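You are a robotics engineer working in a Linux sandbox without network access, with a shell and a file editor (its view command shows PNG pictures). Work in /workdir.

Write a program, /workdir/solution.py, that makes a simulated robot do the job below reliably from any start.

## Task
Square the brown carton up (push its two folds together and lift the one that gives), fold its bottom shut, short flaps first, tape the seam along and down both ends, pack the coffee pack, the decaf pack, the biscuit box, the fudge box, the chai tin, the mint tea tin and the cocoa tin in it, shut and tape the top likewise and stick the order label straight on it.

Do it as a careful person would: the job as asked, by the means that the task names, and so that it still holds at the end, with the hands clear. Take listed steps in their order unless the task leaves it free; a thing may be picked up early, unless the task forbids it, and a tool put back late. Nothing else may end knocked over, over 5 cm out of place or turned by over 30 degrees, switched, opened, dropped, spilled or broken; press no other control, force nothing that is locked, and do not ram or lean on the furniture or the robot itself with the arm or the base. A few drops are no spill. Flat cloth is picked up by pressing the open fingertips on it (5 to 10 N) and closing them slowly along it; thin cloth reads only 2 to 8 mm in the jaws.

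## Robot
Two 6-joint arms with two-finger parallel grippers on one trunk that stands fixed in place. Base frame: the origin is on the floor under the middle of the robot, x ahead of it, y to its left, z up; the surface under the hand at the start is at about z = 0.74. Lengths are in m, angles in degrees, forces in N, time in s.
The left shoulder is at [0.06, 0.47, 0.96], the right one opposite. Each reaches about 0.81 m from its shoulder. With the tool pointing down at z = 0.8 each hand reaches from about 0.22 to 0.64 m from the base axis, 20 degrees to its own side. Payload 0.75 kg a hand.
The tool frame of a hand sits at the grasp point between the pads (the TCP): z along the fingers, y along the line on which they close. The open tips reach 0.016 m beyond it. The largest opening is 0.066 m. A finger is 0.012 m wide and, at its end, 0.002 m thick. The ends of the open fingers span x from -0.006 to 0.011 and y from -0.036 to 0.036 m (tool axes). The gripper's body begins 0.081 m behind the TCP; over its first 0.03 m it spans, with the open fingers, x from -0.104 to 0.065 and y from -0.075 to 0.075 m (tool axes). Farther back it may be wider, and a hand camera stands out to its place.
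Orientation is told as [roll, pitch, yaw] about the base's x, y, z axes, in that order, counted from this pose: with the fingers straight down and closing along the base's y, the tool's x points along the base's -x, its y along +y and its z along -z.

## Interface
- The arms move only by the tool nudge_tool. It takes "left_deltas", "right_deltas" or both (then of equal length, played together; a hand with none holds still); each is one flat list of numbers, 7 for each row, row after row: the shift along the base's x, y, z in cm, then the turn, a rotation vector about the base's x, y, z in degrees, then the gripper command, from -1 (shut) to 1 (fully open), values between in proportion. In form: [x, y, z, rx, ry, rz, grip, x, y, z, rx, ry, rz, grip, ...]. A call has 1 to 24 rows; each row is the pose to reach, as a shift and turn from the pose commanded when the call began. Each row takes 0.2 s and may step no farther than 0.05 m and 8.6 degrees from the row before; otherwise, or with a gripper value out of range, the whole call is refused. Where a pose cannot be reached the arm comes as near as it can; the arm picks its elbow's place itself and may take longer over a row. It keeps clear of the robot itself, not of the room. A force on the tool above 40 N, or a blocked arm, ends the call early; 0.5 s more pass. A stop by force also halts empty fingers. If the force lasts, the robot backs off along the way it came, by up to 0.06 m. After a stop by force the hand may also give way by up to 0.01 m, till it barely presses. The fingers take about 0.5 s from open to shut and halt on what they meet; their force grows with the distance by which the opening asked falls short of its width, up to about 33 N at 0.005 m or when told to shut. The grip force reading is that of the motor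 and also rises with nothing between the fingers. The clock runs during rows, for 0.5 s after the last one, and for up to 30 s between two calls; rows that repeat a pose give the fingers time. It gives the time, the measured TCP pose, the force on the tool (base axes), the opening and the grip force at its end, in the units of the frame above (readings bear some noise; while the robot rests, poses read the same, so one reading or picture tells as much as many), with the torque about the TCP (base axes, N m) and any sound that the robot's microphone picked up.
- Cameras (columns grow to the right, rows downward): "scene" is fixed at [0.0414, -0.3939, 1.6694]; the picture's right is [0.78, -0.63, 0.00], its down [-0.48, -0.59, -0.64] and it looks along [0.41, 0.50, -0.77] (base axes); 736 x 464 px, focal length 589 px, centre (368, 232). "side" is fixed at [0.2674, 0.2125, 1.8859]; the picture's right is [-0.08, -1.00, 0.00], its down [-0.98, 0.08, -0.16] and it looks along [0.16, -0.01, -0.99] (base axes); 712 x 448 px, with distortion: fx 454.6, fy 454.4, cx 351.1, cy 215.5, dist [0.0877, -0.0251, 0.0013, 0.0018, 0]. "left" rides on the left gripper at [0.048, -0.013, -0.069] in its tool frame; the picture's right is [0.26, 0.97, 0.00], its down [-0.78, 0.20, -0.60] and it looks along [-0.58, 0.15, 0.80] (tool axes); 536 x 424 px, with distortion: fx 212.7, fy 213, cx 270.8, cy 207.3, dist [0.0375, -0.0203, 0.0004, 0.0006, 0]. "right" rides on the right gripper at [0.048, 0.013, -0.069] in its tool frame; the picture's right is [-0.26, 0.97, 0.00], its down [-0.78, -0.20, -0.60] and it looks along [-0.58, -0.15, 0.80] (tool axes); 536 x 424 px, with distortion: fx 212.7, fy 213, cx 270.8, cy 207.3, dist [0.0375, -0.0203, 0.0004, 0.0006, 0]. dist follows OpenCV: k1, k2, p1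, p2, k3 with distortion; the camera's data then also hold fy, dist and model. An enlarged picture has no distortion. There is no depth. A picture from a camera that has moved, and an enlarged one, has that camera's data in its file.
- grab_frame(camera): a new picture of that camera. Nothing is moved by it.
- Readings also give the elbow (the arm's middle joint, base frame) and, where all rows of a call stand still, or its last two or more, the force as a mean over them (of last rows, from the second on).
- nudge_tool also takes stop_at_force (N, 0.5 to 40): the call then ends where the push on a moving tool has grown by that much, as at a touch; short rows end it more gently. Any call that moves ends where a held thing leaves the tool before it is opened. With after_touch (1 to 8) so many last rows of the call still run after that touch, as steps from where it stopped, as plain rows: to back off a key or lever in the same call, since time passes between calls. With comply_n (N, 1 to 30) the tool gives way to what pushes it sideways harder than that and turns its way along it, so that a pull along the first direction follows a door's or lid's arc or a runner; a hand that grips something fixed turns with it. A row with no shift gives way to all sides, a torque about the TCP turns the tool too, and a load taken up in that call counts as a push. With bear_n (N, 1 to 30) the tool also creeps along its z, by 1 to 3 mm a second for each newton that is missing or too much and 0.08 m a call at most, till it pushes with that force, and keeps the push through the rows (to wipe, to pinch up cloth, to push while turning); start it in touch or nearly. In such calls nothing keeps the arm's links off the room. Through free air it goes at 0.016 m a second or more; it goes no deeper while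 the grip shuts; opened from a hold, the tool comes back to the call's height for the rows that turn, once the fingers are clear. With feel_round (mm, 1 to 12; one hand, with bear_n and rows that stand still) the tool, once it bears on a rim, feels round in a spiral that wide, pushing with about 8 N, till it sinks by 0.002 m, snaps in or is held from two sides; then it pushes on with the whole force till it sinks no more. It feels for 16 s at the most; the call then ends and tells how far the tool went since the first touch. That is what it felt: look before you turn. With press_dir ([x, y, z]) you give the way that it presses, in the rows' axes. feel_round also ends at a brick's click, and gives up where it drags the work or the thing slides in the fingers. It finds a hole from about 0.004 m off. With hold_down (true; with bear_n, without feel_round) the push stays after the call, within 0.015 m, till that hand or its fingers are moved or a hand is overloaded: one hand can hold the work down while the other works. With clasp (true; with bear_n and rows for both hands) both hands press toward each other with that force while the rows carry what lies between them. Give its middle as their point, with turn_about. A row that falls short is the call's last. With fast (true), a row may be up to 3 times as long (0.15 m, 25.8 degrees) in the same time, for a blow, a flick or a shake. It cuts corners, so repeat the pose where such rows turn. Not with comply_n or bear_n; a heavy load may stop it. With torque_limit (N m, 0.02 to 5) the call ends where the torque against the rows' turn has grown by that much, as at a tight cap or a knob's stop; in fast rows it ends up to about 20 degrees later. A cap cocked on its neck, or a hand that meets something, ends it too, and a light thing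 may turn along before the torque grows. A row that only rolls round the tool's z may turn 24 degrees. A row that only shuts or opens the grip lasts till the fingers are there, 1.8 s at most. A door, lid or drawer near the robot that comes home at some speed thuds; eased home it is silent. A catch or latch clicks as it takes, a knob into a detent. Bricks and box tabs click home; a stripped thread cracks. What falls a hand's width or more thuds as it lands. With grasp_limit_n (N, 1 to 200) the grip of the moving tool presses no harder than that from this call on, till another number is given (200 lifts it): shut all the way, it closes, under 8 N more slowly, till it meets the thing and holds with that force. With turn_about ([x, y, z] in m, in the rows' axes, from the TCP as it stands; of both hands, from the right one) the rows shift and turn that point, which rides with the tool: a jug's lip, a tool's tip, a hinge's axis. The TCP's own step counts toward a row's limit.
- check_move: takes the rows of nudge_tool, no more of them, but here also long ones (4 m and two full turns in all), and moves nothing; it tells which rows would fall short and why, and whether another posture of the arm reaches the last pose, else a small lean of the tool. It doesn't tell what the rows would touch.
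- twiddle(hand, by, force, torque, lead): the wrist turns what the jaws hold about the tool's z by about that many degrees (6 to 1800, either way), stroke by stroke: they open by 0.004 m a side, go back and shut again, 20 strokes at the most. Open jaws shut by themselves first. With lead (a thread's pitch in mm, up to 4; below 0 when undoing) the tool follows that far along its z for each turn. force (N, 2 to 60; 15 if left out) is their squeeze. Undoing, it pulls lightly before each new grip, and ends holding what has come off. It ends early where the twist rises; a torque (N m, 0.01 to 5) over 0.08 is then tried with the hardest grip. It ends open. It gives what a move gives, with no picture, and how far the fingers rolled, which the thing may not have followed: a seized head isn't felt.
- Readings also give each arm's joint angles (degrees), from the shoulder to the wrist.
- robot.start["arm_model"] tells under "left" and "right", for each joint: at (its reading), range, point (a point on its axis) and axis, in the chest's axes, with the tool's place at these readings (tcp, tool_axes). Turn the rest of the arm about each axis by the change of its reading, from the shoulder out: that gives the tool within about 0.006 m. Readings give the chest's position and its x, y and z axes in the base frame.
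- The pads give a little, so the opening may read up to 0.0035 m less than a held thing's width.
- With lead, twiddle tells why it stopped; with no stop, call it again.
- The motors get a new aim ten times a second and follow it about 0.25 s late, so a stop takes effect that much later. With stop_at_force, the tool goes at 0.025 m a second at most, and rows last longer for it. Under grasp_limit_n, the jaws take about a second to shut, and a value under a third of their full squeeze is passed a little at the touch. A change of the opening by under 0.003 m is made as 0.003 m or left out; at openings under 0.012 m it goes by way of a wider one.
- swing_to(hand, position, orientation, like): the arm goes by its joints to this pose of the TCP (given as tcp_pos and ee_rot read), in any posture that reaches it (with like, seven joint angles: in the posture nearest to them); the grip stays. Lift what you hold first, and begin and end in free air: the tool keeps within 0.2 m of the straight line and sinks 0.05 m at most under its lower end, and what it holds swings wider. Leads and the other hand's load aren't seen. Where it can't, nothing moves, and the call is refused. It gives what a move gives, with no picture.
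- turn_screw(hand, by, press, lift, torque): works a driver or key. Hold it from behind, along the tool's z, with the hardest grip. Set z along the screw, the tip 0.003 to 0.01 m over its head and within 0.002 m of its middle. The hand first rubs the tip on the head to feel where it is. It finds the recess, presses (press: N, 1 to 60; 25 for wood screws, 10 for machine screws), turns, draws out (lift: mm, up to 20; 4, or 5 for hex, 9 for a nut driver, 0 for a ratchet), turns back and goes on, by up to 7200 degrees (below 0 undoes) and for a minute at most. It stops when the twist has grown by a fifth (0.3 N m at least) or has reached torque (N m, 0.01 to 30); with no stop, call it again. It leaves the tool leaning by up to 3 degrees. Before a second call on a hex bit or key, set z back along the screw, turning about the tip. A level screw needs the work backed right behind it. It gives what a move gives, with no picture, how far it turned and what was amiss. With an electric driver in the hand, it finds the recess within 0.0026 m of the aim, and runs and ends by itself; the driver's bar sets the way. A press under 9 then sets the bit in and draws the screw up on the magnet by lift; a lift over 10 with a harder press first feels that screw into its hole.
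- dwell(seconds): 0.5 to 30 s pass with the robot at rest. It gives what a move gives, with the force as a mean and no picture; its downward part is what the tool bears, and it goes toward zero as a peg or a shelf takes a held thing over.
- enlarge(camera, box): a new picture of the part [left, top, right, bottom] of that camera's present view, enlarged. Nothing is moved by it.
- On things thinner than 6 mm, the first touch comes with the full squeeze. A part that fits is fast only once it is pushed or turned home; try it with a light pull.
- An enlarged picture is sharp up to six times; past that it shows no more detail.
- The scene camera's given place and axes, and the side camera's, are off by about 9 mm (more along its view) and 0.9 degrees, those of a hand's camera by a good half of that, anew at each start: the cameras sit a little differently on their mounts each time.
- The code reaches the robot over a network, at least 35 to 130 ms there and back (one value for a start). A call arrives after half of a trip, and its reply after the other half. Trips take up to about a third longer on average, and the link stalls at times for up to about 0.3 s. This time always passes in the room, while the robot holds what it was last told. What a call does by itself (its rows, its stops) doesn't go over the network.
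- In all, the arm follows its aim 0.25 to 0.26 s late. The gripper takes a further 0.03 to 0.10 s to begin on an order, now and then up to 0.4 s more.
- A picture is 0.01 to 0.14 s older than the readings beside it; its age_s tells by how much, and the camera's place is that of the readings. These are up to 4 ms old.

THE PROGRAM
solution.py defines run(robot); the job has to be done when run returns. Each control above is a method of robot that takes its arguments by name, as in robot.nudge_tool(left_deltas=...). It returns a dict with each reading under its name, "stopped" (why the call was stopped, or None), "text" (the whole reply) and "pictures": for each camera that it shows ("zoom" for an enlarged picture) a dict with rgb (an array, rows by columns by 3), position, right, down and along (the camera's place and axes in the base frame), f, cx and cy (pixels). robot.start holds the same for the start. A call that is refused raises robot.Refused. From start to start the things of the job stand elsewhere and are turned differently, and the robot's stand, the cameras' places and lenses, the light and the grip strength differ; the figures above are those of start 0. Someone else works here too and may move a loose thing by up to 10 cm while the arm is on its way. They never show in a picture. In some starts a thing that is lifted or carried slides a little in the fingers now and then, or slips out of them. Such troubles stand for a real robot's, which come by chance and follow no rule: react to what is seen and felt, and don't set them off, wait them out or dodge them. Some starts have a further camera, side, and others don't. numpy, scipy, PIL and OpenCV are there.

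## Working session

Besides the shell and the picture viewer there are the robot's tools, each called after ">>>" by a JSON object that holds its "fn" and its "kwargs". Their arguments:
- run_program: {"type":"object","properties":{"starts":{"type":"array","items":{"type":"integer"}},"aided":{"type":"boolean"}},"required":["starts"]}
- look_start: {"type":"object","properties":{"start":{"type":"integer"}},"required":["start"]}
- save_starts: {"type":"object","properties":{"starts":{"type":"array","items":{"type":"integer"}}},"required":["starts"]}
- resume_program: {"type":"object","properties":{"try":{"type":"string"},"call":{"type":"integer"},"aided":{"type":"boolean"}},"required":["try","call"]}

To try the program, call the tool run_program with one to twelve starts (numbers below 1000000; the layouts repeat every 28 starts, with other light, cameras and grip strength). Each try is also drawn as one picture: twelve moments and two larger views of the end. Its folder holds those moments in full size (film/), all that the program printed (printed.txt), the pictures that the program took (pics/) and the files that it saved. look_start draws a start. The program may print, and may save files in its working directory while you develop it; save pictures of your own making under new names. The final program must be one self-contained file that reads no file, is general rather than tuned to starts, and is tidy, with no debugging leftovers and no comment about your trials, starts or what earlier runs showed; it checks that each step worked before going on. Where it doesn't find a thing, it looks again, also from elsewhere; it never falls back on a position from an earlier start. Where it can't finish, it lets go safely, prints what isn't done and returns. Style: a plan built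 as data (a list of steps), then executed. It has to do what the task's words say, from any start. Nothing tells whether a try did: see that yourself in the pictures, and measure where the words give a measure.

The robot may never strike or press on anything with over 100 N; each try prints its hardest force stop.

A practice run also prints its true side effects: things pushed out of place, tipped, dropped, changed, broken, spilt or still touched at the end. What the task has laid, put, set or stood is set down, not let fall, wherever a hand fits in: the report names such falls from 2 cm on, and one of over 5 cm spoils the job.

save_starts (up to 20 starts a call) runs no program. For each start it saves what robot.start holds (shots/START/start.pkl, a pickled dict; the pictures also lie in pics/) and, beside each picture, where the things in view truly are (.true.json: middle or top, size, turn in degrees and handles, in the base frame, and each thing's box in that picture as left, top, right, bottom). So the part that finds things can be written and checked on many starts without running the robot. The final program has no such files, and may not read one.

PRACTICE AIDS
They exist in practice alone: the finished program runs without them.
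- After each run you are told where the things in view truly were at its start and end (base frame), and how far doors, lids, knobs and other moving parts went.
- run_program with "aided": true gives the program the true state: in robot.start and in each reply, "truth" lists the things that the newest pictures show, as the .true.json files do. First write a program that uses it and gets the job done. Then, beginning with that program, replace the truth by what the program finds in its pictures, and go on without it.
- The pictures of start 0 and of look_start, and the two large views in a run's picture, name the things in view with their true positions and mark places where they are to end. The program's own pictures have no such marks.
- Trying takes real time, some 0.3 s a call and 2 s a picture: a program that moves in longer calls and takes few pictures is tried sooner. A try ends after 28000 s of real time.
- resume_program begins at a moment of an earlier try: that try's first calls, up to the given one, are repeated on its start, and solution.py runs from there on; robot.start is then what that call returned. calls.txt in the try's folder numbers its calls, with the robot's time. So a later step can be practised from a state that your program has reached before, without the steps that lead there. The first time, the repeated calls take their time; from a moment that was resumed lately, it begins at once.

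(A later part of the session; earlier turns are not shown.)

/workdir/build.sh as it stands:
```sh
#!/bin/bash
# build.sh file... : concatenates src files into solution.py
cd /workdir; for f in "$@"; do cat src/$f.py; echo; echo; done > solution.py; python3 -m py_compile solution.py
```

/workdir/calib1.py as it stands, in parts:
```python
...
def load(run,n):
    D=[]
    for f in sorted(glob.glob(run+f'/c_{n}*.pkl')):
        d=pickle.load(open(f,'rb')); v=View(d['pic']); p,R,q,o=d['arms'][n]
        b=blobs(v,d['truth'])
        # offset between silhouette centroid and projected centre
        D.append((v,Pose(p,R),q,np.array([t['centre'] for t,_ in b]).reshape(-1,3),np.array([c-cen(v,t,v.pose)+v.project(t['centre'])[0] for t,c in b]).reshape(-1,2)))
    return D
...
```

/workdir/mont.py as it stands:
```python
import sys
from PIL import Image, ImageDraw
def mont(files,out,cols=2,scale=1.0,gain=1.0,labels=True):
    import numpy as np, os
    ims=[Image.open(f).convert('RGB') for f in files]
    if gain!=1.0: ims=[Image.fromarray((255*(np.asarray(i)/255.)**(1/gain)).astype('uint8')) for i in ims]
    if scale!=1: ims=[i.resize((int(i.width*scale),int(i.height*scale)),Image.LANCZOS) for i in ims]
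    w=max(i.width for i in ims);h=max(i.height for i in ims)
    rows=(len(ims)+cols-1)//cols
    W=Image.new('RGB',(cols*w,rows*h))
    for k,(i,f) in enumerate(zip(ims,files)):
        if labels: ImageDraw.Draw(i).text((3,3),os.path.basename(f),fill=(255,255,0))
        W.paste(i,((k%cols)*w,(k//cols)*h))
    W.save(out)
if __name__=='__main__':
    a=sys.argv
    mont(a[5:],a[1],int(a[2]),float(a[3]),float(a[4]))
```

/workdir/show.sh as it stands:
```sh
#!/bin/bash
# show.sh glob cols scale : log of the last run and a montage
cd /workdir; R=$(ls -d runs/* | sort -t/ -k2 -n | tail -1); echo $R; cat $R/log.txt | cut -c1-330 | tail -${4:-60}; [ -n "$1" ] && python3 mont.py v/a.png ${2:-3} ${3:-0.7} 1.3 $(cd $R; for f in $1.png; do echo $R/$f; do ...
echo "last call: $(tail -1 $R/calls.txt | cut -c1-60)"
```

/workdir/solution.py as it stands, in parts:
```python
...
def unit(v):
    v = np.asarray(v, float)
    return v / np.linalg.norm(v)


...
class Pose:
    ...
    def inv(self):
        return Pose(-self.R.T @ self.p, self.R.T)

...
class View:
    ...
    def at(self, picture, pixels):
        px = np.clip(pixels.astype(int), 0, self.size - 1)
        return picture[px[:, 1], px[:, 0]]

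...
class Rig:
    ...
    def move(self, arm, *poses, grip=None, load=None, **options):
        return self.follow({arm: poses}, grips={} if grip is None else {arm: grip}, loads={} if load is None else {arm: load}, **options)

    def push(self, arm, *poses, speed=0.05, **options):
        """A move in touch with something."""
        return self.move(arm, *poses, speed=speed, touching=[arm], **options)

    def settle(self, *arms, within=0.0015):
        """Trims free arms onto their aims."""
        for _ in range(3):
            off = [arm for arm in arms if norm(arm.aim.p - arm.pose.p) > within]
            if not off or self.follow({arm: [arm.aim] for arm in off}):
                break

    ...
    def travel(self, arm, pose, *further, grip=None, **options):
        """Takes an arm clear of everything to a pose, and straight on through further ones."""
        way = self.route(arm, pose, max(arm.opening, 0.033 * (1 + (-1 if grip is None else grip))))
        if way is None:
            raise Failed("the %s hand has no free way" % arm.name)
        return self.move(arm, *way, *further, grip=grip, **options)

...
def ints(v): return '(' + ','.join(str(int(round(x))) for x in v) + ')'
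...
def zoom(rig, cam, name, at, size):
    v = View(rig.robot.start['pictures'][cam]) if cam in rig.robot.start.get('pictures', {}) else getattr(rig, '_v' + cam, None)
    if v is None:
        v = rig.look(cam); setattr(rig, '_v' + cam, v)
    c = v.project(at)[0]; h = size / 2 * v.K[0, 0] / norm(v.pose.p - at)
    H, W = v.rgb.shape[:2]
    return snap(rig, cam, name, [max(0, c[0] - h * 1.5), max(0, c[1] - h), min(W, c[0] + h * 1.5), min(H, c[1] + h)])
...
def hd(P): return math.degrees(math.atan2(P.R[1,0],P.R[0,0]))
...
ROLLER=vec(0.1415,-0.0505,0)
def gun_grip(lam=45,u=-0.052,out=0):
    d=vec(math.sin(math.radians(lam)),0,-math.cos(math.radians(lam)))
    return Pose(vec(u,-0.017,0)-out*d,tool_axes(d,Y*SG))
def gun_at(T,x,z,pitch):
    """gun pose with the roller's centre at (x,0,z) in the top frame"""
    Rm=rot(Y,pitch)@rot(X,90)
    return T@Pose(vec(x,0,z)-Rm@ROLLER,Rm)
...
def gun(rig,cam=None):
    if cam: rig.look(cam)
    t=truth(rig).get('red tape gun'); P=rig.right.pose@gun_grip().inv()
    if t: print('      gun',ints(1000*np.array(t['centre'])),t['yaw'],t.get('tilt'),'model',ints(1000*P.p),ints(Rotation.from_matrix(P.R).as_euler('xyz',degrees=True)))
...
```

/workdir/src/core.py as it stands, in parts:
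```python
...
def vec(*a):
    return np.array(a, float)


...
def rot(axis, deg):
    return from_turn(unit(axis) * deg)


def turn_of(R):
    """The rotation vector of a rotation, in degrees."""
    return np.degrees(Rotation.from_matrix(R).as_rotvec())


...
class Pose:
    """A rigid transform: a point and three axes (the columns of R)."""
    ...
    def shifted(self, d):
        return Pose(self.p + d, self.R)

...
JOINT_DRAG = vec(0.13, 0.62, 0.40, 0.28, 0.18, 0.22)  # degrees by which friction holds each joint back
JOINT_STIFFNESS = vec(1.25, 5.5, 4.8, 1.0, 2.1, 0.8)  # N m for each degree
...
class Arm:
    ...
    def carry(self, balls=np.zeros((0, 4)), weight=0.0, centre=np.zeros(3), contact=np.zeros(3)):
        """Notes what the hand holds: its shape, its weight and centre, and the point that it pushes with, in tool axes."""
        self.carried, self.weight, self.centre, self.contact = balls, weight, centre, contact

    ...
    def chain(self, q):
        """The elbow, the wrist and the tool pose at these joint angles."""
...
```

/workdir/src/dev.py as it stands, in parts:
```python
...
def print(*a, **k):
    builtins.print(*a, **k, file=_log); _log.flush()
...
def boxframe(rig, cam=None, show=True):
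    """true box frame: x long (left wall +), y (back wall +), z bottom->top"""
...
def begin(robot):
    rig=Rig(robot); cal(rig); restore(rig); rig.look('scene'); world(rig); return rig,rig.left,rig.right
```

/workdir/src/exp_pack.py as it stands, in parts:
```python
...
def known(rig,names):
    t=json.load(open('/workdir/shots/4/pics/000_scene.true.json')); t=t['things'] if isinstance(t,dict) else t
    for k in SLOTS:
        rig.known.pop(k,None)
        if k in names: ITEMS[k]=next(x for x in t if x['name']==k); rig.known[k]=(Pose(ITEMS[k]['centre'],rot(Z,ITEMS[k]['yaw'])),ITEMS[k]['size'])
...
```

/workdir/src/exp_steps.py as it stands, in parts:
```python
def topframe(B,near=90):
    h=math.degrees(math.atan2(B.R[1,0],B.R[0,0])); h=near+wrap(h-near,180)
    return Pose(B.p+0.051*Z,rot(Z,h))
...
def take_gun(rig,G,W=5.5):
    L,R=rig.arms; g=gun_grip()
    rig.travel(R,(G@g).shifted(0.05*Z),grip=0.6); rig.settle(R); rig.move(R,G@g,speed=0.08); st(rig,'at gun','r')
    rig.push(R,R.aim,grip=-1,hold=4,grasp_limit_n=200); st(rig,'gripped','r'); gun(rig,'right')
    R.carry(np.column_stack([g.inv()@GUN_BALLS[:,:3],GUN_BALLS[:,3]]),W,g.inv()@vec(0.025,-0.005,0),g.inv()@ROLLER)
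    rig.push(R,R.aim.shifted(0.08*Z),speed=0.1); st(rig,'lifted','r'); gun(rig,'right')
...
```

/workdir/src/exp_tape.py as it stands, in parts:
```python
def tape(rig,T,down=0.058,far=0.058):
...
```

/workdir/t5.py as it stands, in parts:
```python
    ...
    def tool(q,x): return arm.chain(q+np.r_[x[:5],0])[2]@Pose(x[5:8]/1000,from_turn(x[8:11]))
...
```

View /workdir/v/a.png

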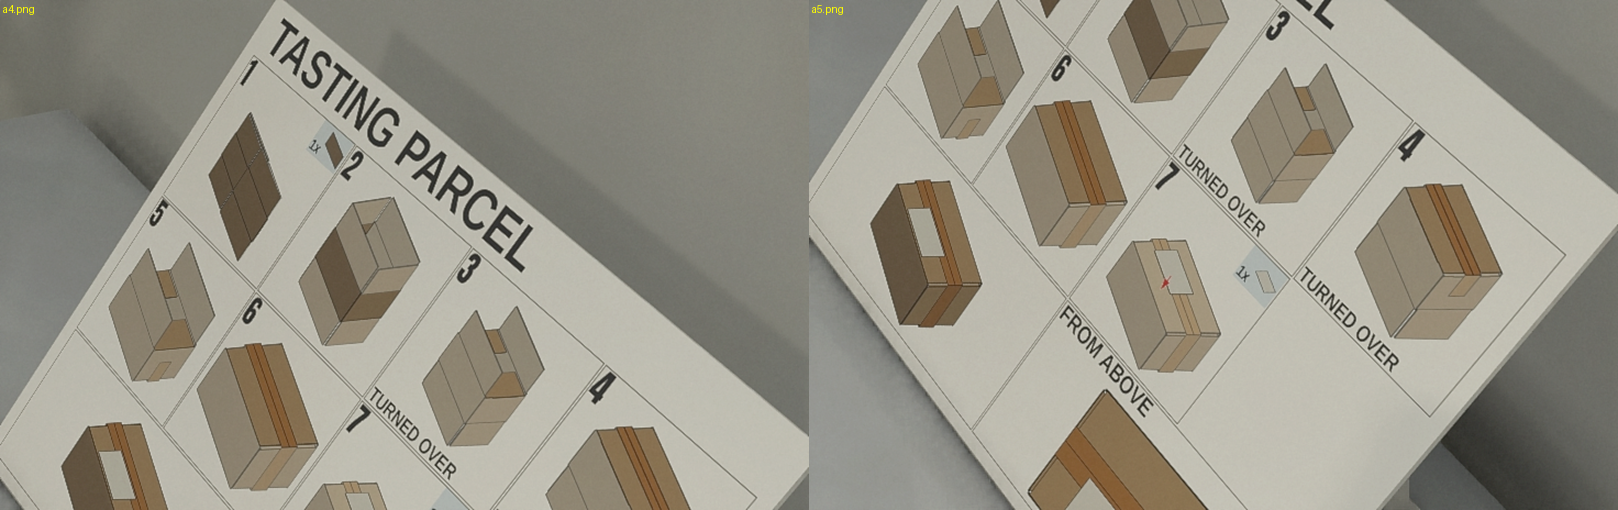

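View /workdir/runs/104_start4/film.png

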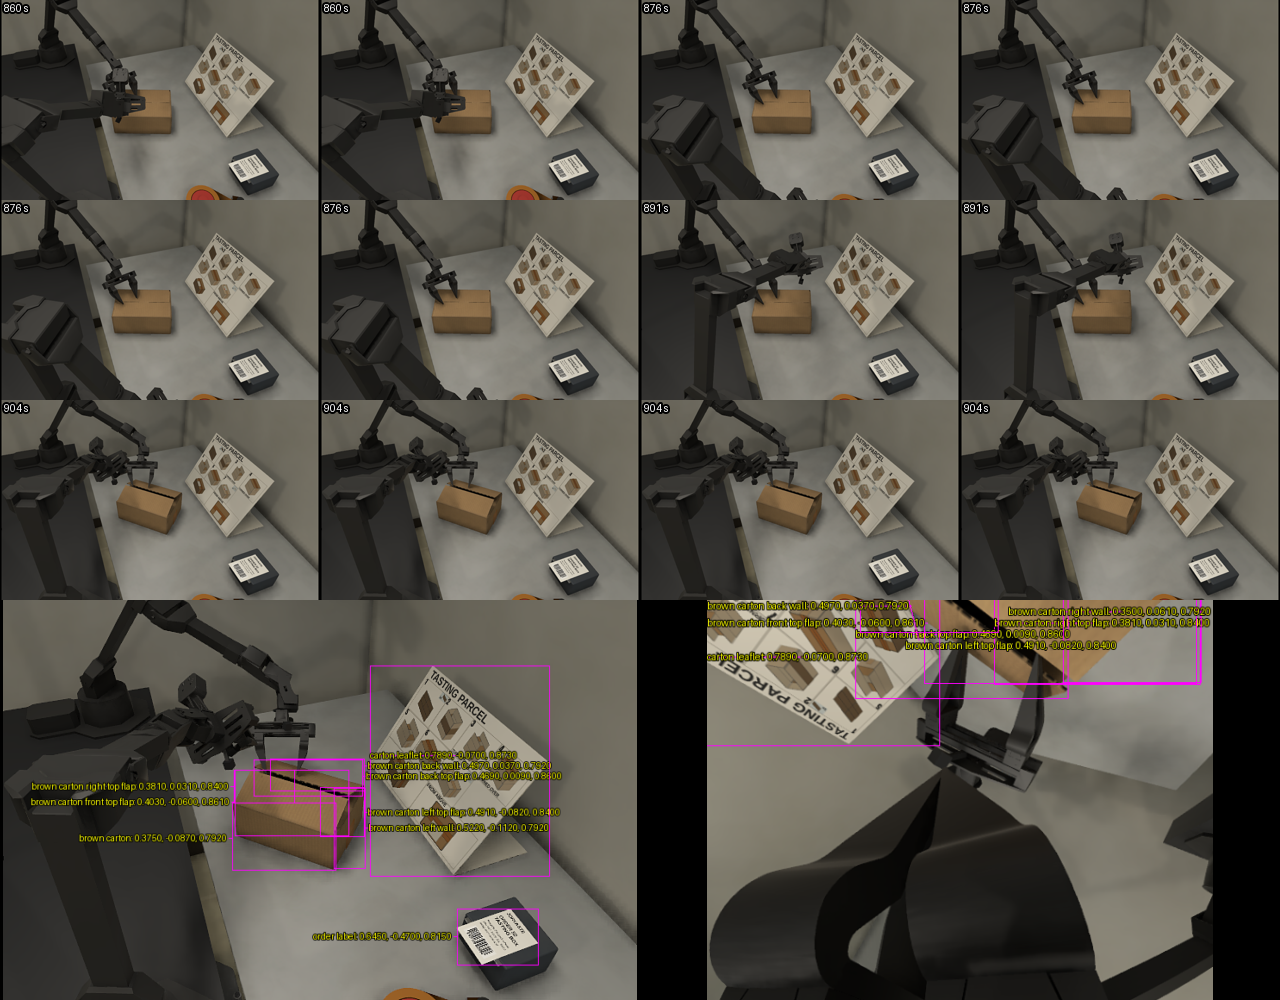

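```bash
cd /workdir && sed -n 518,532p runs/104_start4/calls.txt | tr '\n' ';'; python3 - <<'E'
import pickle
for r in pickle.load(open('runs/104_start4/reads.pkl','rb'))[:8]: print(r[0],r[1],r[6],r[8])
E
```

```text
518 864.8 s nudge_tool;519 869.2 s nudge_tool;520 870.0 s nudge_tool;521 871.5 s nudge_tool;522 873.1 s nudge_tool;523 873.3 s grab_frame;524 875.5 s nudge_tool;525 875.6 s grab_frame;526 875.8 s grab_frame;527 876.0 s grab_frame;528 876.2 s enlarge;529 876.5 s enlarge;530 881.5 s nudge_tool;531 886.4 s nudge_tool;532 887.8 s nudge_tool;left [ 57.   29.2 101.2  57.8  12.1 113.3] [0.1 1.  3.5] None
right [-33.8  -0.2 152.9 110.3  31.5  35. ] [-0.2  0.  -2. ] None
left [ 57.   29.2 101.3  57.9  12.1 113.3] [-0.3  0.1  2.7] None
right [ -1.4  10.8 111.9  66.8  40.9  -9.1] [-6.7  1.4  0.4] None
left [ 57.   29.1 101.2  57.9  12.1 113.3] [-0.6  0.1  3.7] None
right [ 32.1  21.2  69.8  22.9  49.8 -51.6] [-7.6 -4.4 -3.2] None
left [ 57.   29.1 101.2  57.9  12.1 113.3] [-0.2  1.   4.1] None
right [ 32.4  21.6  83.3  31.2  35.2 -61.1] [1.4 0.6 3.3] None
```

```bash
cd /workdir && cat > src/exp.py <<'E'
START=4
def experiment(robot):
    rig,L,R=begin(robot); known(rig,[])
    B=boxframe(rig,'scene'); rig.box=(B,(0.25,0.18,0.11)); T=topframe(B,0).shifted(0.002*Z)
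    G=Pose(vec(0.413,-0.526,0.769),rot(Z,9.5)); rig.known={k:v for k,v in rig.known.items() if 'gun' not in k}
    rig.lax=True
    for _ in range(3):
        take_gun(rig,G)
        if R.opening>0.01: break
        R.carry()
    rig.lax=False
    tape(rig,T,0.073,0.036)
E
./build.sh core see calib rig dev exp_steps exp_pack exp_close exp_tape exp
```

```text
(no output)
```

>>> {"fn": "resume_program", "kwargs": {"try": "098_start4", "call": 515, "aided": true}}

```text
start 4: the program ran to its end; ended at 927 s after 45 calls; force stops 0; side effects: tp carton back top is still touched; tp gun is still touched; picture: runs/105_start4/film.png
truly, at the start (base frame, m): brown carton middle [0.4, -0.085, 0.742], turned -90.0 degrees; coffee pack middle [0.304, 0.172, 0.757], turned -114.0 degrees; brown carton inside top [0.355, -0.085, 0.828], turned -90.0 degrees; decaf pack middle [0.42, 0.333, 0.757], turned 74.0 degrees; biscuit box middle [0.461, 0.151, 0.755], turned 24.0 degrees; fudge box middle [0.603, -0.041, 0.754], turned -148.0 degrees; chai tin middle [0.575, 0.096, 0.758], turned 164.0 degrees; mint tea tin middle [0.5, 0.245, 0.758], turned 106.0 degrees; cocoa tin middle [0.618, 0.211, 0.758], turned 14.0 degrees; order label middle [0.645, -0.47, 0.815], turned -90.0 degrees; brown carton left bottom flap middle [0.31, -0.05, 0.749], turned to 0.0 degrees (shut 90.0, open 0.0); brown carton front bottom flap middle [0.306, -0.085, 0.742], turned to 0.0 degrees (shut 90.0, open 0.0); brown carton left wall middle [0.4, -0.05, 0.749], turned to 2.0 degrees (shut 90.0, open 0.0); brown carton back bottom flap middle [0.306, -0.255, 0.752], turned to 0.0 degrees (shut 90.0, open 0.0); brown carton back wall middle [0.4, -0.255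, 0.752], turned to 178.0 degrees (shut 90.0, open 0.0); brown carton left top flap middle [0.49, -0.05, 0.749], turned to 0.0 degrees (shut 90.0, open 0.0)
truly, at the end (base frame, m): brown carton middle [0.375, -0.135, 0.792], turned 160.0 degrees; fudge box middle [0.443, -0.121, 0.761], turned -14.0 degrees; chai tin middle [0.466, -0.07, 0.765], turned 161.0 degrees; mint tea tin middle [0.401, -0.056, 0.761], turned -17.0 degrees; order label middle [0.645, -0.47, 0.815], turned -90.0 degrees; brown carton back top flap middle [0.419, -0.012, 0.843], turned to 90.3 degrees (shut 90.0, open 0.0); brown carton back wall middle [0.434, 0.029, 0.792], turned to 90.9 degrees (shut 90.0, open 0.0); red tape gun middle [0.201, 0.031, 0.99], turned -16.0 degrees; brown carton right top flap middle [0.331, -0.025, 0.839], turned to 90.0 degrees (shut 90.0, open 0.0); brown carton front top flap middle [0.387, -0.102, 0.869], turned to 53.4 degrees (shut 90.0, open 0.0); brown carton left top flap middle [0.478, -0.081, 0.839], turned to 90.0 degrees (shut 90.0, open 0.0); brown carton right wall middle [0.29, -0.01, 0.792], turned to 89.1 degrees (shut 90.0, open 0.0); brown carton front bottom flap middle [0.39, -0.094, 0.742], turned to 90.0 degrees (shut 90.0, open 0.0); brown carton left bottom flap middle [0.478, -0.081, 0.745], turned to 89.7 degrees (shut 90.0, open 0.0); brown carton left wall middle [0.519, -0.095, 0.792], turned to 89.1 degrees (shut 90.0, open 0.0); carton leaflet middle [0.789, -0.07, 0.873], turned -90.0 degrees
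truly, parts that move: brown carton left bottom flap turns from 90 (shut) to 0 (open) degrees: 0 at the start, 0 to 89.7 on the way, 89.7 at the end; brown carton front bottom flap turns from 90 (shut) to 0 (open) degrees: 0 at the start, 0 to 90 on the way, 90 at the end; brown carton left wall turns from 90 (shut) to 0 (open) degrees: 2 at the start, 2 to 89.1 on the way, 89.1 at the end; brown carton back bottom flap turns from 90 (shut) to 0 (open) degrees: 0 at the start, 0 to 0 on the way, 0 at the end; brown carton back wall turns from 90 (shut) to 0 (open) degrees: 178 at the start, 90.9 to 178 on the way, 90.9 at the end; brown carton left top flap turns from 90 (shut) to 0 (open) degrees: 0 at the start, 0 to 90 on the way, 90 at the end; brown carton right top flap turns from 90 (shut) to 0 (open) degrees: 90 at the start, 90 to 90 on the way, 90 at the end; brown carton back top flap turns from 90 (shut) to 0 (open) degrees: 90.3 at the start, 90.3 to 90.3 on the way, 90.3 at the end
```

```bash
cd /workdir && ./show.sh | grep -v " gun (" | cut -c1-150
```

```text
runs/105_start4
    B(396,-49,792) hd-21.5 up(0,0,100) phi89.1 res0.7 backT=90 frontT=90 leftB=90 leftT=90 rightT=90
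at gun t=871.5 | r s(1,-4,-4) p(365,-549,769) e(1,2,0) r0.7 F(-1,2,5) o52.4
gripped t=873.1 | r s(1,-4,-4) p(366,-552,769) e(1,-1,0) r0.5 F(-1,1,1) o21.7
lifted t=874.7 | r s(1,-4,-4) p(363,-552,850) e(-2,-1,1) r0.4 F(0,0,-9) o21.7
  jp right (32,20,71,24,48,-52) (95,22,101,-69,50,55) min (32,9,71,-81,30,-67) max (101,36,106,36,67,57) slack 2
   behind roller (153,-2,-38) push (-5,-8,0) left e (-2,4,0) o21.7
   touch roller (130,-1,-43) push (10,8,-1) left e (-2,4,0) o21.8
    B(396,-49,792) hd-21.6 up(0,0,100) phi89.1 res0.7 backT=90 frontB=90 frontT=90 leftB=90 leftT=90 rightT=90
   up roller (129,3,-18) push (10,9,1) left e (-2,4,0) o21.8
   over roller (120,2,12) push (6,10,2) left e (-2,4,0) o21.7
  >> t=894.3 heard: rip
   corner roller (130,-13,2) push (6,7,2) left e (-2,4,0) o21.7
  >> t=895.9 heard: rip
   top 0.08 N9.0 roller (101,-11,11) push (2,7,7) left e (-2,4,0) o22.1
   top 0.04 N10.1 roller (43,-4,11) push (1,1,8) left e (-2,4,0) o22.1
    B(396,-49,792) hd-21.6 up(0,0,100) phi89.1 res0.7 backT=90 frontB=90 frontT=90 leftB=90 leftT=90 rightT=90
   top 0.00 N10.9 roller (4,-4,10) push (1,0,8) left e (0,0,2) o22.1
  >> t=906.0 heard: snap
   top -0.04 N11.2 roller (-38,-6,9) push (2,-6,7) left e (-1,-1,2) o22.1
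  >> t=907.6 heard: rip
   top -0.08 N12.5 roller (-75,-8,8) push (4,-6,7) left e (-1,-1,2) o22.2
   top -0.12 N13.6 roller (-109,-7,7) push (4,-6,8) left e (0,-1,2) o22.2
   end roller (-109,-7,7) push (4,-6,8) left e (0,-1,2) o22.2
    B(396,-49,792) hd-21.6 up(0,0,100) phi89.1 res0.7 backT=90 frontB=90 frontT=53 leftB=90 leftT=90 rightT=90
   off roller (-138,1,6) push (3,-4,4) left e (0,-1,2) o21.7
   off roller (-143,2,-7) push (-1,-2,10) left e (0,-1,2) o21.7
   wall roller (-142,5,-8) push (-13,4,8) left e (-4,-3,2) o21.7
   down roller (-148,12,-15) push (-16,5,14) left e (-4,-3,2) o22.4
   down roller (-151,15,-22) push (-16,3,19) left e (-4,-3,2) o23.0
   down roller (-154,17,-28) push (-17,1,19) left e (-4,-3,2) o23.5
   down roller (-147,17,-34) push (-15,3,19) left e (-4,-3,2) o24.3
   down roller (-148,19,-37) push (-17,3,20) left e (-4,-3,2) o24.7
   cut 40 roller (-153,20,-37) push (-13,5,18) left e (-3,-2,2) o25.1
   cut 46 roller (-159,23,-35) push (-14,4,19) left e (-3,-3,2) o25.6
   cut 52 roller (-165,27,-31) push (-14,3,24) left e (-3,-2,2) o26.1
   cut 56 roller (-169,30,-28) push (-15,2,27) left e (-3,-2,1) o26.4
   away roller (-166,0,13) push (-1,2,-3) left e (-3,-2,2) o22.6
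last call: 560 926.6 s nudge_tool
```

```bash
cd /workdir && grep -l "bear_n" runs/*/solution.py | head; cat > src/exp.py <<'E'
START=4
def experiment(robot):
    rig,L,R=begin(robot); known(rig,[])
    B=boxframe(rig,'scene'); rig.box=(B,(0.25,0.18,0.11)); T=topframe(B,0).shifted(0.002*Z)
    G=Pose(vec(0.413,-0.526,0.769),rot(Z,9.5)); rig.known={k:v for k,v in rig.known.items() if 'gun' not in k}
    rig.lax=True
    for _ in range(3):
        take_gun(rig,G)
        if R.opening>0.01: break
        R.carry()
    g=gun_grip(); at=lambda x,z,p: gun_at(T,x,z,p)@g
    Tx=T.R[:,0]; h=hd(T); W=5.5
    def info(tag,name=None,size=0.25):
        P=R.pose@g.inv()@ROLLER; print('  ',tag,'t%.1f'%rig.reply['time'],'roller',ints(1000*(T.inv()@P)),'push',ints(T.R.T@(R.force+W*Z)),'left e',ints(1000*(L.pose.p-L.aim.p)),'o%.1f'%(1000*R.opening))
        if name: zoom(rig,'scene',name,P+0.01*Z,size); boxframe(rig); gun(rig)
    rig.travel(R,at(0.152,0.04,76),speed=0.15,spin=30); rig.move(R,at(0.145,-0.05,76),speed=0.1); rig.settle(R,within=0.003); info('behind')
    def bear(way,d,n,hold=0,**o):
        rig.push(R,*[at(*w) for w in way],hold=hold,bear_n=n,press_dir=[float(v) for v in T.R@unit(d)],spin=25,**o); print(rig.reply['text'].split('\n')[0][:300], [k for k in rig.reply if not k.startswith(('left','right'))])
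    bear([(0.145,-0.05,76)],-X,5,hold=10); info('touch','a0')
    rig.push(R,R.aim,hold=2); info('after')
    bear([(0.145,-0.05,76)]*5+[(0.145,-0.005,70)],-X,5); info('up','a1')
    rig.push(R,R.aim,hold=2); info('after')
E
./build.sh core see calib rig dev exp_steps exp_pack exp_close exp_tape exp
```

```text
runs/010_start4/solution.py
runs/013_start4/solution.py
```

>>> {"fn": "resume_program", "kwargs": {"try": "098_start4", "call": 515, "aided": true}}

```text
start 4: the program ran to its end; ended at 903 s after 26 calls; force stops 0; side effects: tp carton back top is still touched; tp carton front top is still touched; tp gun is still touched; picture: runs/106_start4/film.png
truly, at the start (base frame, m): brown carton middle [0.4, -0.085, 0.742], turned -90.0 degrees; coffee pack middle [0.304, 0.172, 0.757], turned -114.0 degrees; brown carton inside top [0.355, -0.085, 0.828], turned -90.0 degrees; decaf pack middle [0.42, 0.333, 0.757], turned 74.0 degrees; biscuit box middle [0.461, 0.151, 0.755], turned 24.0 degrees; fudge box middle [0.603, -0.041, 0.754], turned -148.0 degrees; chai tin middle [0.575, 0.096, 0.758], turned 164.0 degrees; mint tea tin middle [0.5, 0.245, 0.758], turned 106.0 degrees; cocoa tin middle [0.618, 0.211, 0.758], turned 14.0 degrees; order label middle [0.645, -0.47, 0.815], turned -90.0 degrees; brown carton left bottom flap middle [0.31, -0.05, 0.749], turned to 0.0 degrees (shut 90.0, open 0.0); brown carton front bottom flap middle [0.306, -0.085, 0.742], turned to 0.0 degrees (shut 90.0, open 0.0); brown carton left wall middle [0.4, -0.05, 0.749], turned to 2.0 degrees (shut 90.0, open 0.0); brown carton back bottom flap middle [0.306, -0.255, 0.752], turned to 0.0 degrees (shut 90.0, open 0.0); brown carton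 back wall middle [0.4, -0.255, 0.752], turned to 178.0 degrees (shut 90.0, open 0.0); brown carton left top flap middle [0.49, -0.05, 0.749], turned to 0.0 degrees (shut 90.0, open 0.0)
truly, at the end (base frame, m): brown carton middle [0.365, -0.13, 0.792], turned 158.0 degrees; fudge box middle [0.433, -0.118, 0.761], turned -15.0 degrees; chai tin middle [0.457, -0.067, 0.765], turned 159.0 degrees; mint tea tin middle [0.393, -0.053, 0.761], turned -18.0 degrees; order label middle [0.645, -0.47, 0.815], turned -90.0 degrees; brown carton right top flap middle [0.323, -0.02, 0.839], turned to 89.6 degrees (shut 90.0, open 0.0); brown carton back top flap middle [0.411, -0.008, 0.846], turned to 86.1 degrees (shut 90.0, open 0.0); red tape gun middle [0.511, -0.1, 0.989], turned -15.0 degrees; brown carton front top flap middle [0.381, -0.09, 0.846], turned to 86.5 degrees (shut 90.0, open 0.0); brown carton right wall middle [0.282, -0.004, 0.792], turned to 89.1 degrees (shut 90.0, open 0.0); brown carton back wall middle [0.426, 0.032, 0.792], turned to 90.9 degrees (shut 90.0, open 0.0); brown carton left top flap middle [0.469, -0.079, 0.839], turned to 89.6 degrees (shut 90.0, open 0.0); brown carton left bottom flap middle [0.469, -0.079, 0.745], turned to 89.7 degrees (shut 90.0, open 0.0); brown carton left wall middle [0.509, -0.094, 0.792], turned to 89.1 degrees (shut 90.0, open 0.0); carton leaflet middle [0.789, -0.07, 0.873], turned -90.0 degrees
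truly, parts that move: brown carton left bottom flap turns from 90 (shut) to 0 (open) degrees: 0 at the start, 0 to 89.7 on the way, 89.7 at the end; brown carton front bottom flap turns from 90 (shut) to 0 (open) degrees: 0 at the start, 0 to 90 on the way, 90 at the end; brown carton left wall turns from 90 (shut) to 0 (open) degrees: 2 at the start, 2 to 89.1 on the way, 89.1 at the end; brown carton back bottom flap turns from 90 (shut) to 0 (open) degrees: 0 at the start, 0 to 0 on the way, 0 at the end; brown carton back wall turns from 90 (shut) to 0 (open) degrees: 178 at the start, 90.9 to 178 on the way, 90.9 at the end; brown carton left top flap turns from 90 (shut) to 0 (open) degrees: 0 at the start, 0 to 90 on the way, 89.6 at the end; brown carton right top flap turns from 90 (shut) to 0 (open) degrees: 90 at the start, 89.6 to 90 on the way, 89.6 at the end; brown carton back top flap turns from 90 (shut) to 0 (open) degrees: 90.3 at the start, 86.1 to 90.3 on the way, 86.1 at the end
```

```bash
cd /workdir && ./show.sh | cut -c1-420
```

```text
runs/106_start4
    B(396,-49,792) hd-21.5 up(0,0,100) phi89.1 res0.7 backT=90 frontT=90 leftB=90 leftT=90 rightT=90
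at gun t=871.5 | r s(1,-4,-4) p(365,-549,769) e(1,2,0) r0.7 F(-1,2,5) o52.4
gripped t=873.1 | r s(1,-4,-4) p(366,-552,769) e(1,-1,0) r0.5 F(-1,1,1) o21.7
      gun (414,-528,769) 8.0 0 model (414,-527,769) (0,0,9)
  >> t=875.2 stopped in row 4 (right hand): the held thing left the tool; the commanded pose is now the measured one
lifted t=875.2 | r s(1,-4,-4) p(366,-553,854) e(0,0,0) r0.0 F(-2,2,0) o0.0
      gun (408,-538,769) 8.0 0 model (415,-528,855) (0,-1,9)
at gun t=878.9 | r s(1,0,3) p(364,-554,767) e(-1,-2,-2) r0.6 F(-2,1,4) o53.0
gripped t=880.6 | r s(1,0,3) p(365,-554,767) e(0,-2,-2) r0.6 F(-4,1,0) o21.8
      gun (408,-531,769) 7.0 0 model (413,-529,767) (0,0,9)
lifted t=882.2 | r s(1,0,3) p(366,-552,848) e(1,-1,-1) r0.3 F(1,0,-9) o21.7
      gun (409,-527,849) 9.0 3 model (414,-527,849) (0,0,9)
   behind t894.2 roller (145,-1,-48) push (1,0,5) left e (1,-1,3) o21.7
time: 897.0 ['stopped', 'text', 'time', 'chest position', 'chest axes', 'truth', 'pictures']
   touch t897.0 roller (137,-10,-66) push (11,10,0) left e (0,-1,3) o21.7
    B(396,-49,792) hd-21.5 up(0,0,100) phi89.1 res0.6 backT=87 frontB=90 frontT=87 leftB=90 leftT=90 rightT=90
      gun (532,-109,931) -13.0 92 model (533,-111,929) (85,75,-27)
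   after t898.6 roller (137,-10,-66) push (10,9,-1) left e (1,-1,3) o21.7
time: 901.3 ['stopped', 'text', 'time', 'chest position', 'chest axes', 'truth', 'pictures']
   up t901.3 roller (136,-10,-9) push (7,9,-1) left e (1,-1,3) o21.7
    B(396,-49,792) hd-21.5 up(0,0,100) phi89.1 res0.7 backT=86 frontT=86 leftB=90 leftT=90 rightT=90
      gun (512,-100,988) -15.0 92 model (513,-103,986) (87,68,-25)
   after t902.9 roller (136,-10,-8) push (9,8,1) left e (1,-1,4) o21.7
last call: 541 902.9 s nudge_tool
```

```bash
cd /workdir && ./show.sh 'a[01]' 2 1.0 0 >/dev/null; grep -n "bear_n" runs/01[03]_start4/solution.py | cut -c1-250; grep -h "rip\|roller" runs/07[6-9]_start4/log.txt runs/080_start4/log.txt runs/081_start4/log.txt | cut -c1-110 | head -70
```

```text
runs/010_start4/solution.py:327:        rig.follow({L:[L.aim],R:[R.aim]},hold=11,bear_n=f,clasp=True); st(rig); snap(rig,'scene',f'a{i}',B); parts(rig)
runs/013_start4/solution.py:332:        print(rig.move(R,R.aim.shifted(0.008*Z),hold=12,bear_n=f,press_dir=[0,1,0])); R.aim,R.sent=R.pose,R.told; st(rig); ang(rig); snap(rig,'scene',f'a{i+3}',B)
     roller (148,-3,-40)
     roller (135,0,-49)
     roller (134,0,-10)
     roller (126,-5,6)
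     roller (63,0,11)
     roller (63,0,11)
  >> t=209.9 heard: rip
     roller (110,-3,6)
  >> t=212.9 heard: rip
     roller (54,-3,5)
     roller (59,3,45)
     roller (116,0,11)
  >> t=208.4 heard: rip
     roller (106,2,11)
     roller (104,0,11)
  >> t=211.2 heard: rip
     roller (95,-1,11)
     roller (95,-2,11)
     roller (86,-3,11)
     roller (85,-4,11)
  >> t=216.4 heard: rip
     roller (74,-3,11)
     roller (71,-4,10)
     roller (49,0,10)
     roller (48,-1,10)
     roller (29,2,10)
     roller (145,-2,-41)
     roller (129,4,-46)
  >> t=196.0 heard: rip
     roller (125,-16,-8)
  >> t=199.6 heard: rip
     roller (41,-7,8)
  >> t=203.3 heard: rip
     roller (40,-8,8)
     roller (-123,-9,8)
  >> t=213.7 heard: rip
     roller (-86,-8,-1)
     roller (-79,-7,-3)
  >> t=217.1 heard: rip
     roller (-75,-5,-1)
     roller (-70,-4,1)
     roller (142,1,-44) push (-8,-8,-2) left e (-2,3,0)
     roller (130,4,-52) push (15,9,6) left e (-2,4,0)
  >> t=195.6 heard: rip
     roller (124,8,-19) push (10,6,0) left e (-2,4,0)
     roller (116,3,15) push (8,9,5) left e (-2,4,0)
  >> t=198.9 heard: rip
     roller (114,-3,13) push (6,8,10) left e (-2,4,0)
  >> t=201.2 heard: rip
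     roller (84,-2,13) push (4,7,9) left e (-2,4,0)
  >> t=202.9 heard: rip
     roller (42,-4,12) push (2,7,8) left e (-2,4,0)
  >> t=209.5 heard: rip
     roller (0,-3,12) push (2,8,7) left e (-3,0,1)
  >> t=211.2 heard: rip
     roller (-41,-6,12) push (1,0,8) left e (-3,0,1)
  >> t=212.8 heard: rip
     roller (-79,-7,11) push (3,-6,5) left e (-3,0,1)
  >> t=214.3 heard: rip
     roller (-114,-7,10) push (4,-6,7) left e (-3,0,1)
     roller (-114,-7,10) push (4,-6,7) left e (-3,0,1)
     roller (-141,3,4) push (0,1,4) left e (-3,0,1)
     roller (-97,-8,12) push (1,-1,3) left e (-11,-5,1)
  >> t=220.0 heard: rip
     roller (-88,-3,-6) push (-1,1,13) left e (-11,-4,0)
     roller (-86,-1,-5) push (-1,-2,8) left e (-12,-4,0)
     roller (-82,1,-4) push (-1,-1,9) left e (-12,-4,0)
  >> t=223.8 heard: rip
     roller (-78,2,-2) push (-1,-2,11) left e (-12,-4,0)
     roller (-76,3,-1) push (-2,-1,13) left e (-12,-4,0)
```

View /workdir/v/a.png

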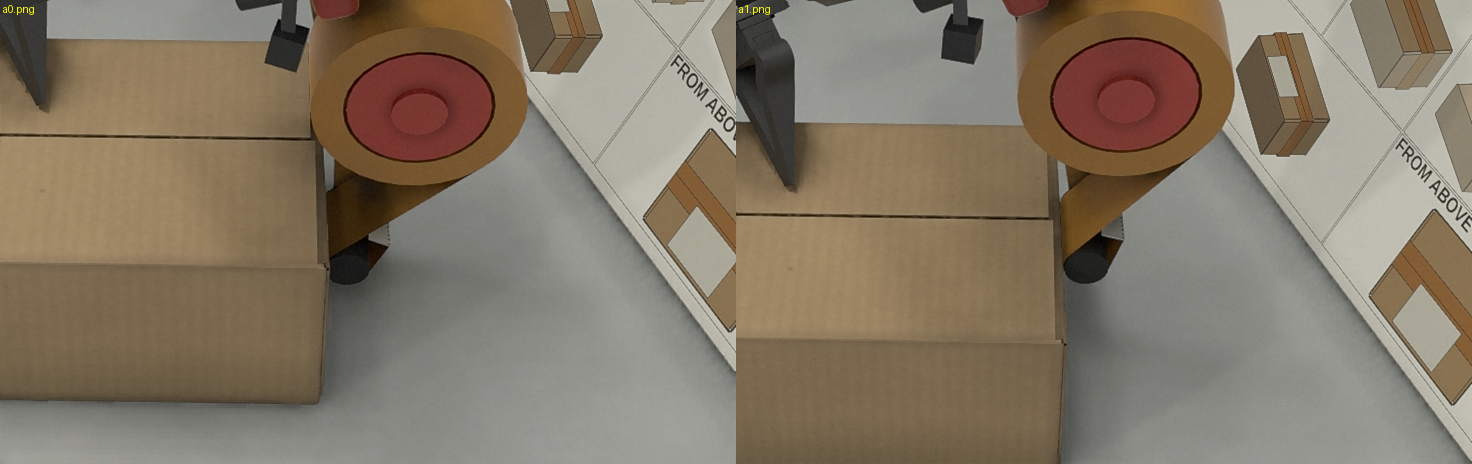

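```bash
cd /workdir && cat > src/exp.py <<'E'
START=4
def true_push(arm):
    """force at the contact point, from the joint torques less their friction"""
    q=arm.joints+arm.offsets; tool=arm.chain(q)[2]
    d=[arm.chain(q+step)[2] for step in np.degrees(1e-4)*np.eye(6)]
    Jv=np.array([(t.p-tool.p)/1e-4 for t in d]); Jw=np.array([np.radians(turn_of(t.R@tool.R.T))/1e-4 for t in d])
    Jc=np.array([(t@arm.contact-tool@arm.contact)/1e-4 for t in d]); Jg=np.array([(t@arm.centre-tool@arm.centre)[2]/1e-4 for t in d])
    tau=-(Jv@arm.force+Jw@arm.torque)-Jg*arm.weight
    fr=JOINT_DRAG*JOINT_STIFFNESS
    net=tau-fr*arm.sense
    w=1/(fr*(0.3+0.7*(1-np.abs(arm.sense))))
    f=np.linalg.lstsq(np.vstack([Jc*w[:,None],np.eye(3)/10]),np.r_[net*w,0,0,0],rcond=None)[0]
    return f,tau,Jc
def experiment(robot):
    rig,L,R=begin(robot); known(rig,[])
    B=boxframe(rig,'scene'); rig.box=(B,(0.25,0.18,0.11)); T=topframe(B,0).shifted(0.002*Z)
    G=Pose(vec(0.415,-0.526,0.769),rot(Z,9.5)); rig.known={k:v for k,v in rig.known.items() if 'gun' not in k}
    rig.lax=True
    for _ in range(3):
        take_gun(rig,G)
        if R.opening>0.01: break
        R.carry()
    g=gun_grip(); at=lambda x,z,p,y=0: gun_at(T.shifted(y*T.R[:,1]),x,z,p)@g
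    Tx=T.R[:,0]; h=hd(T); W=5.5
    def info(tag,name=None,size=0.25):
        P=R.pose@g.inv()@ROLLER; f,tau,Jc=true_push(R)
        print('  ',tag,'roller',ints(1000*(T.inv()@P)),'read',ints(T.R.T@(R.force+W*Z)),'est',ints(-T.R.T@f),'tau',np.round(tau,1),'s',ints(R.sense),'o%.1f'%(1000*R.opening))
        if name: zoom(rig,'scene',name,P+0.01*Z,size); gun(rig)
    rig.travel(R,at(0.11,0.05,55,-0.05),speed=0.15,spin=30); rig.move(R,at(0.11,0.022,55,-0.05),speed=0.1); rig.settle(R,within=0.002); info('above','a0')
    for x in (0.1,0.07,0.04): rig.move(R,at(x,0.022,55,-0.05),speed=0.06); info('free')
    rig.move(R,at(0.11,0.022,55,-0.05)); rig.settle(R,within=0.002)
    for x,N in ((0.11,16),(0.07,16),(0.03,13),(-0.01,10),(-0.05,7),(-0.09,4)):
        rig.push(R,at(x,0.012,np.interp(x,[-0.115,0.114],[35,55]),-0.05),load=-N*Z,speed=0.06); info('x%.2f N%d'%(x,N),'a1' if x==-0.09 else 'b')
    for N in (10,15,20,25,0):
        rig.push(R,R.aim,load=-N*Z,speed=0.06); info('N%d'%N,'a2')
E
./build.sh core see calib rig dev exp_steps exp_pack exp_close exp_tape exp
```

```text
(no output)
```

>>> {"fn": "resume_program", "kwargs": {"try": "100_start4", "call": 565, "aided": true}}

```text
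start 4: the program ran to its end; ended at 1001 s after 43 calls; force stops 0; side effects: tp gun is still touched; picture: runs/107_start4/film.png
truly, at the start (base frame, m): brown carton middle [0.4, -0.085, 0.742], turned -90.0 degrees; coffee pack middle [0.304, 0.172, 0.757], turned -114.0 degrees; brown carton inside top [0.355, -0.085, 0.828], turned -90.0 degrees; decaf pack middle [0.42, 0.333, 0.757], turned 74.0 degrees; biscuit box middle [0.461, 0.151, 0.755], turned 24.0 degrees; fudge box middle [0.603, -0.041, 0.754], turned -148.0 degrees; chai tin middle [0.575, 0.096, 0.758], turned 164.0 degrees; mint tea tin middle [0.5, 0.245, 0.758], turned 106.0 degrees; cocoa tin middle [0.618, 0.211, 0.758], turned 14.0 degrees; order label middle [0.645, -0.47, 0.815], turned -90.0 degrees; brown carton left bottom flap middle [0.31, -0.05, 0.749], turned to 0.0 degrees (shut 90.0, open 0.0); brown carton front bottom flap middle [0.306, -0.085, 0.742], turned to 0.0 degrees (shut 90.0, open 0.0); brown carton left wall middle [0.4, -0.05, 0.749], turned to 2.0 degrees (shut 90.0, open 0.0); brown carton back bottom flap middle [0.306, -0.255, 0.752], turned to 0.0 degrees (shut 90.0, open 0.0); brown carton back wall middle [0.4, -0.255, 0.752], turned to 178.0 degrees (shut 90.0, open 0.0); brown carton left top flap middle [0.49, -0.05, 0.749], turned to 0.0 degrees (shut 90.0, open 0.0)
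truly, at the end (base frame, m): brown carton middle [0.365, -0.13, 0.792], turned 158.0 degrees; order label middle [0.645, -0.47, 0.815], turned -90.0 degrees; red tape gun middle [0.211, -0.028, 0.981], turned -22.0 degrees; brown carton right top flap middle [0.322, -0.019, 0.839], turned to 90.0 degrees (shut 90.0, open 0.0); brown carton right wall middle [0.282, -0.004, 0.792], turned to 89.1 degrees (shut 90.0, open 0.0); brown carton front top flap middle [0.38, -0.09, 0.843], turned to 90.2 degrees (shut 90.0, open 0.0); brown carton back top flap middle [0.41, -0.008, 0.843], turned to 90.2 degrees (shut 90.0, open 0.0); brown carton back wall middle [0.426, 0.033, 0.792], turned to 90.9 degrees (shut 90.0, open 0.0); brown carton front bottom flap middle [0.38, -0.09, 0.742], turned to 90.0 degrees (shut 90.0, open 0.0); brown carton left top flap middle [0.468, -0.078, 0.839], turned to 90.0 degrees (shut 90.0, open 0.0); brown carton left wall middle [0.509, -0.093, 0.792], turned to 89.1 degrees (shut 90.0, open 0.0)
truly, parts that move: brown carton left bottom flap turns from 90 (shut) to 0 (open) degrees: 0 at the start, 0 to 0 on the way, 0 at the end; brown carton front bottom flap turns from 90 (shut) to 0 (open) degrees: 0 at the start, 0 to 90 on the way, 90 at the end; brown carton left wall turns from 90 (shut) to 0 (open) degrees: 2 at the start, 2 to 89.1 on the way, 89.1 at the end; brown carton back bottom flap turns from 90 (shut) to 0 (open) degrees: 0 at the start, 0 to 0 on the way, 0 at the end; brown carton back wall turns from 90 (shut) to 0 (open) degrees: 178 at the start, 90.9 to 178 on the way, 90.9 at the end; brown carton left top flap turns from 90 (shut) to 0 (open) degrees: 0 at the start, 0 to 90 on the way, 90 at the end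; brown carton right top flap turns from 90 (shut) to 0 (open) degrees: 90 at the start, 90 to 90 on the way, 90 at the end; brown carton back top flap turns from 90 (shut) to 0 (open) degrees: 90.3 at the start, 90.2 to 90.3 on the way, 90.2 at the end
```

```bash
cd /workdir && ./show.sh 'a[012]' 3 0.7 | cut -c1-220
```

```text
runs/107_start4
no state 206.858
    B(396,-48,792) hd-21.5 up(0,0,100) phi89.1 res0.3 backT=90 frontT=90 leftT=90 rightT=90
at gun t=953.6 | r s(-1,0,2) p(368,-551,767) e(2,0,-2) r0.4 F(-2,2,4) o52.6
gripped t=955.2 | r s(-1,0,2) p(369,-553,767) e(3,-1,-2) r0.3 F(0,0,0) o21.7
      gun (412,-528,769) 9.0 0 model (418,-527,766) (0,0,9)
lifted t=957.0 | r s(-1,0,2) p(367,-551,850) e(0,0,1) r0.4 F(0,-2,-10) o21.7
      gun (409,-527,854) 9.0 0 model (415,-526,850) (0,0,10)
   above roller (109,-51,21) read (4,8,1) est (1,2,0) tau [ 0.2 -0.1  2.5  0.2  1.2  0. ] s (1,-1,1,-1,0,1) o21.7
      gun (438,-121,1013) -22.0 90 model (442,-121,1011) (90,55,-22)
   free roller (100,-49,25) read (3,9,1) est (1,3,-1) tau [-0.  -0.3  2.5  0.2  1.3 -0.1] s (1,-1,1,-1,1,1) o21.7
   free roller (70,-49,23) read (2,9,0) est (0,2,0) tau [-0.2 -0.7  2.   0.1  1.1 -0.1] s (1,-1,1,-1,1,1) o21.7
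   free roller (41,-51,21) read (1,8,1) est (0,2,2) tau [-0.5  0.1  2.6  0.3  1.3 -0. ] s (1,-1,1,-1,1,1) o21.7
   x0.11 N16 roller (109,-51,8) read (-1,1,16) est (0,4,11) tau [-0.7  8.3  7.5  1.3  2.1  0.7] s (1,1,1,-1,-1,1) o21.7
      gun (435,-117,1000) -22.0 88 model (438,-117,997) (87,53,-22)
   x0.07 N16 roller (73,-56,8) read (3,6,10) est (2,2,9) tau [0.3 4.8 6.2 1.8 0.9 0.7] s (1,-1,1,-1,1,1) o21.7
      gun (393,-104,997) -23.0 88 model (397,-104,994) (87,50,-23)
   x0.03 N13 roller (32,-55,8) read (0,-1,10) est (-1,0,10) tau [-0.1  4.8  3.9  1.7 -0.3  0.6] s (1,1,1,-1,1,1) o21.7
      gun (346,-85,993) -23.0 88 model (350,-86,990) (87,47,-23)
   x-0.01 N10 roller (-9,-55,8) read (2,-5,5) est (2,-1,4) tau [ 1.1  2.6  0.7  0.9 -1.2  0.4] s (1,1,-1,-1,1,1) o21.7
      gun (301,-68,989) -23.0 89 model (306,-69,987) (88,44,-22)
   x-0.05 N7 roller (-52,-53,8) read (3,-6,3) est (1,-2,3) tau [ 0.9  1.6 -0.6  0.2 -1.2  0.3] s (1,1,-1,-1,1,1) o21.7
      gun (255,-48,985) -23.0 89 model (259,-49,983) (89,41,-22)
   x-0.09 N4 roller (-93,-52,9) read (3,-5,2) est (1,-3,0) tau [ 1.   1.  -0.8 -0.1 -1.   0.1] s (1,1,-1,1,1,1) o21.7
      gun (209,-31,981) -22.0 90 model (214,-32,980) (90,37,-22)
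   N10 roller (-91,-54,9) read (3,-4,6) est (1,-2,5) tau [ 0.9  2.5  0.5  1.2 -1.6  0.5] s (1,1,-1,1,1,1) o21.7
      gun (209,-31,980) -23.0 89 model (214,-32,979) (89,37,-22)
   N15 roller (-91,-55,8) read (1,-3,10) est (0,-2,9) tau [ 0.2  4.1  1.9  2.1 -1.9  0.8] s (1,1,-1,1,1,1) o21.7
      gun (208,-31,979) -23.0 89 model (214,-33,978) (88,36,-23)
   N20 roller (-95,-57,3) read (-2,0,14) est (-2,0,13) tau [-0.7  5.7  4.3  3.3 -1.6  1. ] s (1,1,-1,1,1,1) o22.1
      gun (207,-31,977) -23.0 89 model (212,-33,974) (87,37,-23)
   N25 roller (-95,-62,-2) read (1,-1,14) est (0,0,13) tau [ 0.3  5.7  3.6  3.6 -2.2  1.2] s (1,1,-1,1,1,1) o22.7
      gun (206,-33,973) -22.0 89 model (210,-35,969) (86,37,-24)
   N0 roller (-92,-49,11) read (0,-3,1) est (-2,-3,1) tau [-0.4  0.6 -0.3 -0.1 -0.2  0. ] s (1,1,-1,1,1,1) o21.7
      gun (211,-28,981) -22.0 90 model (215,-29,981) (90,37,-22)
last call: 608 1000.7 s enlarge
```

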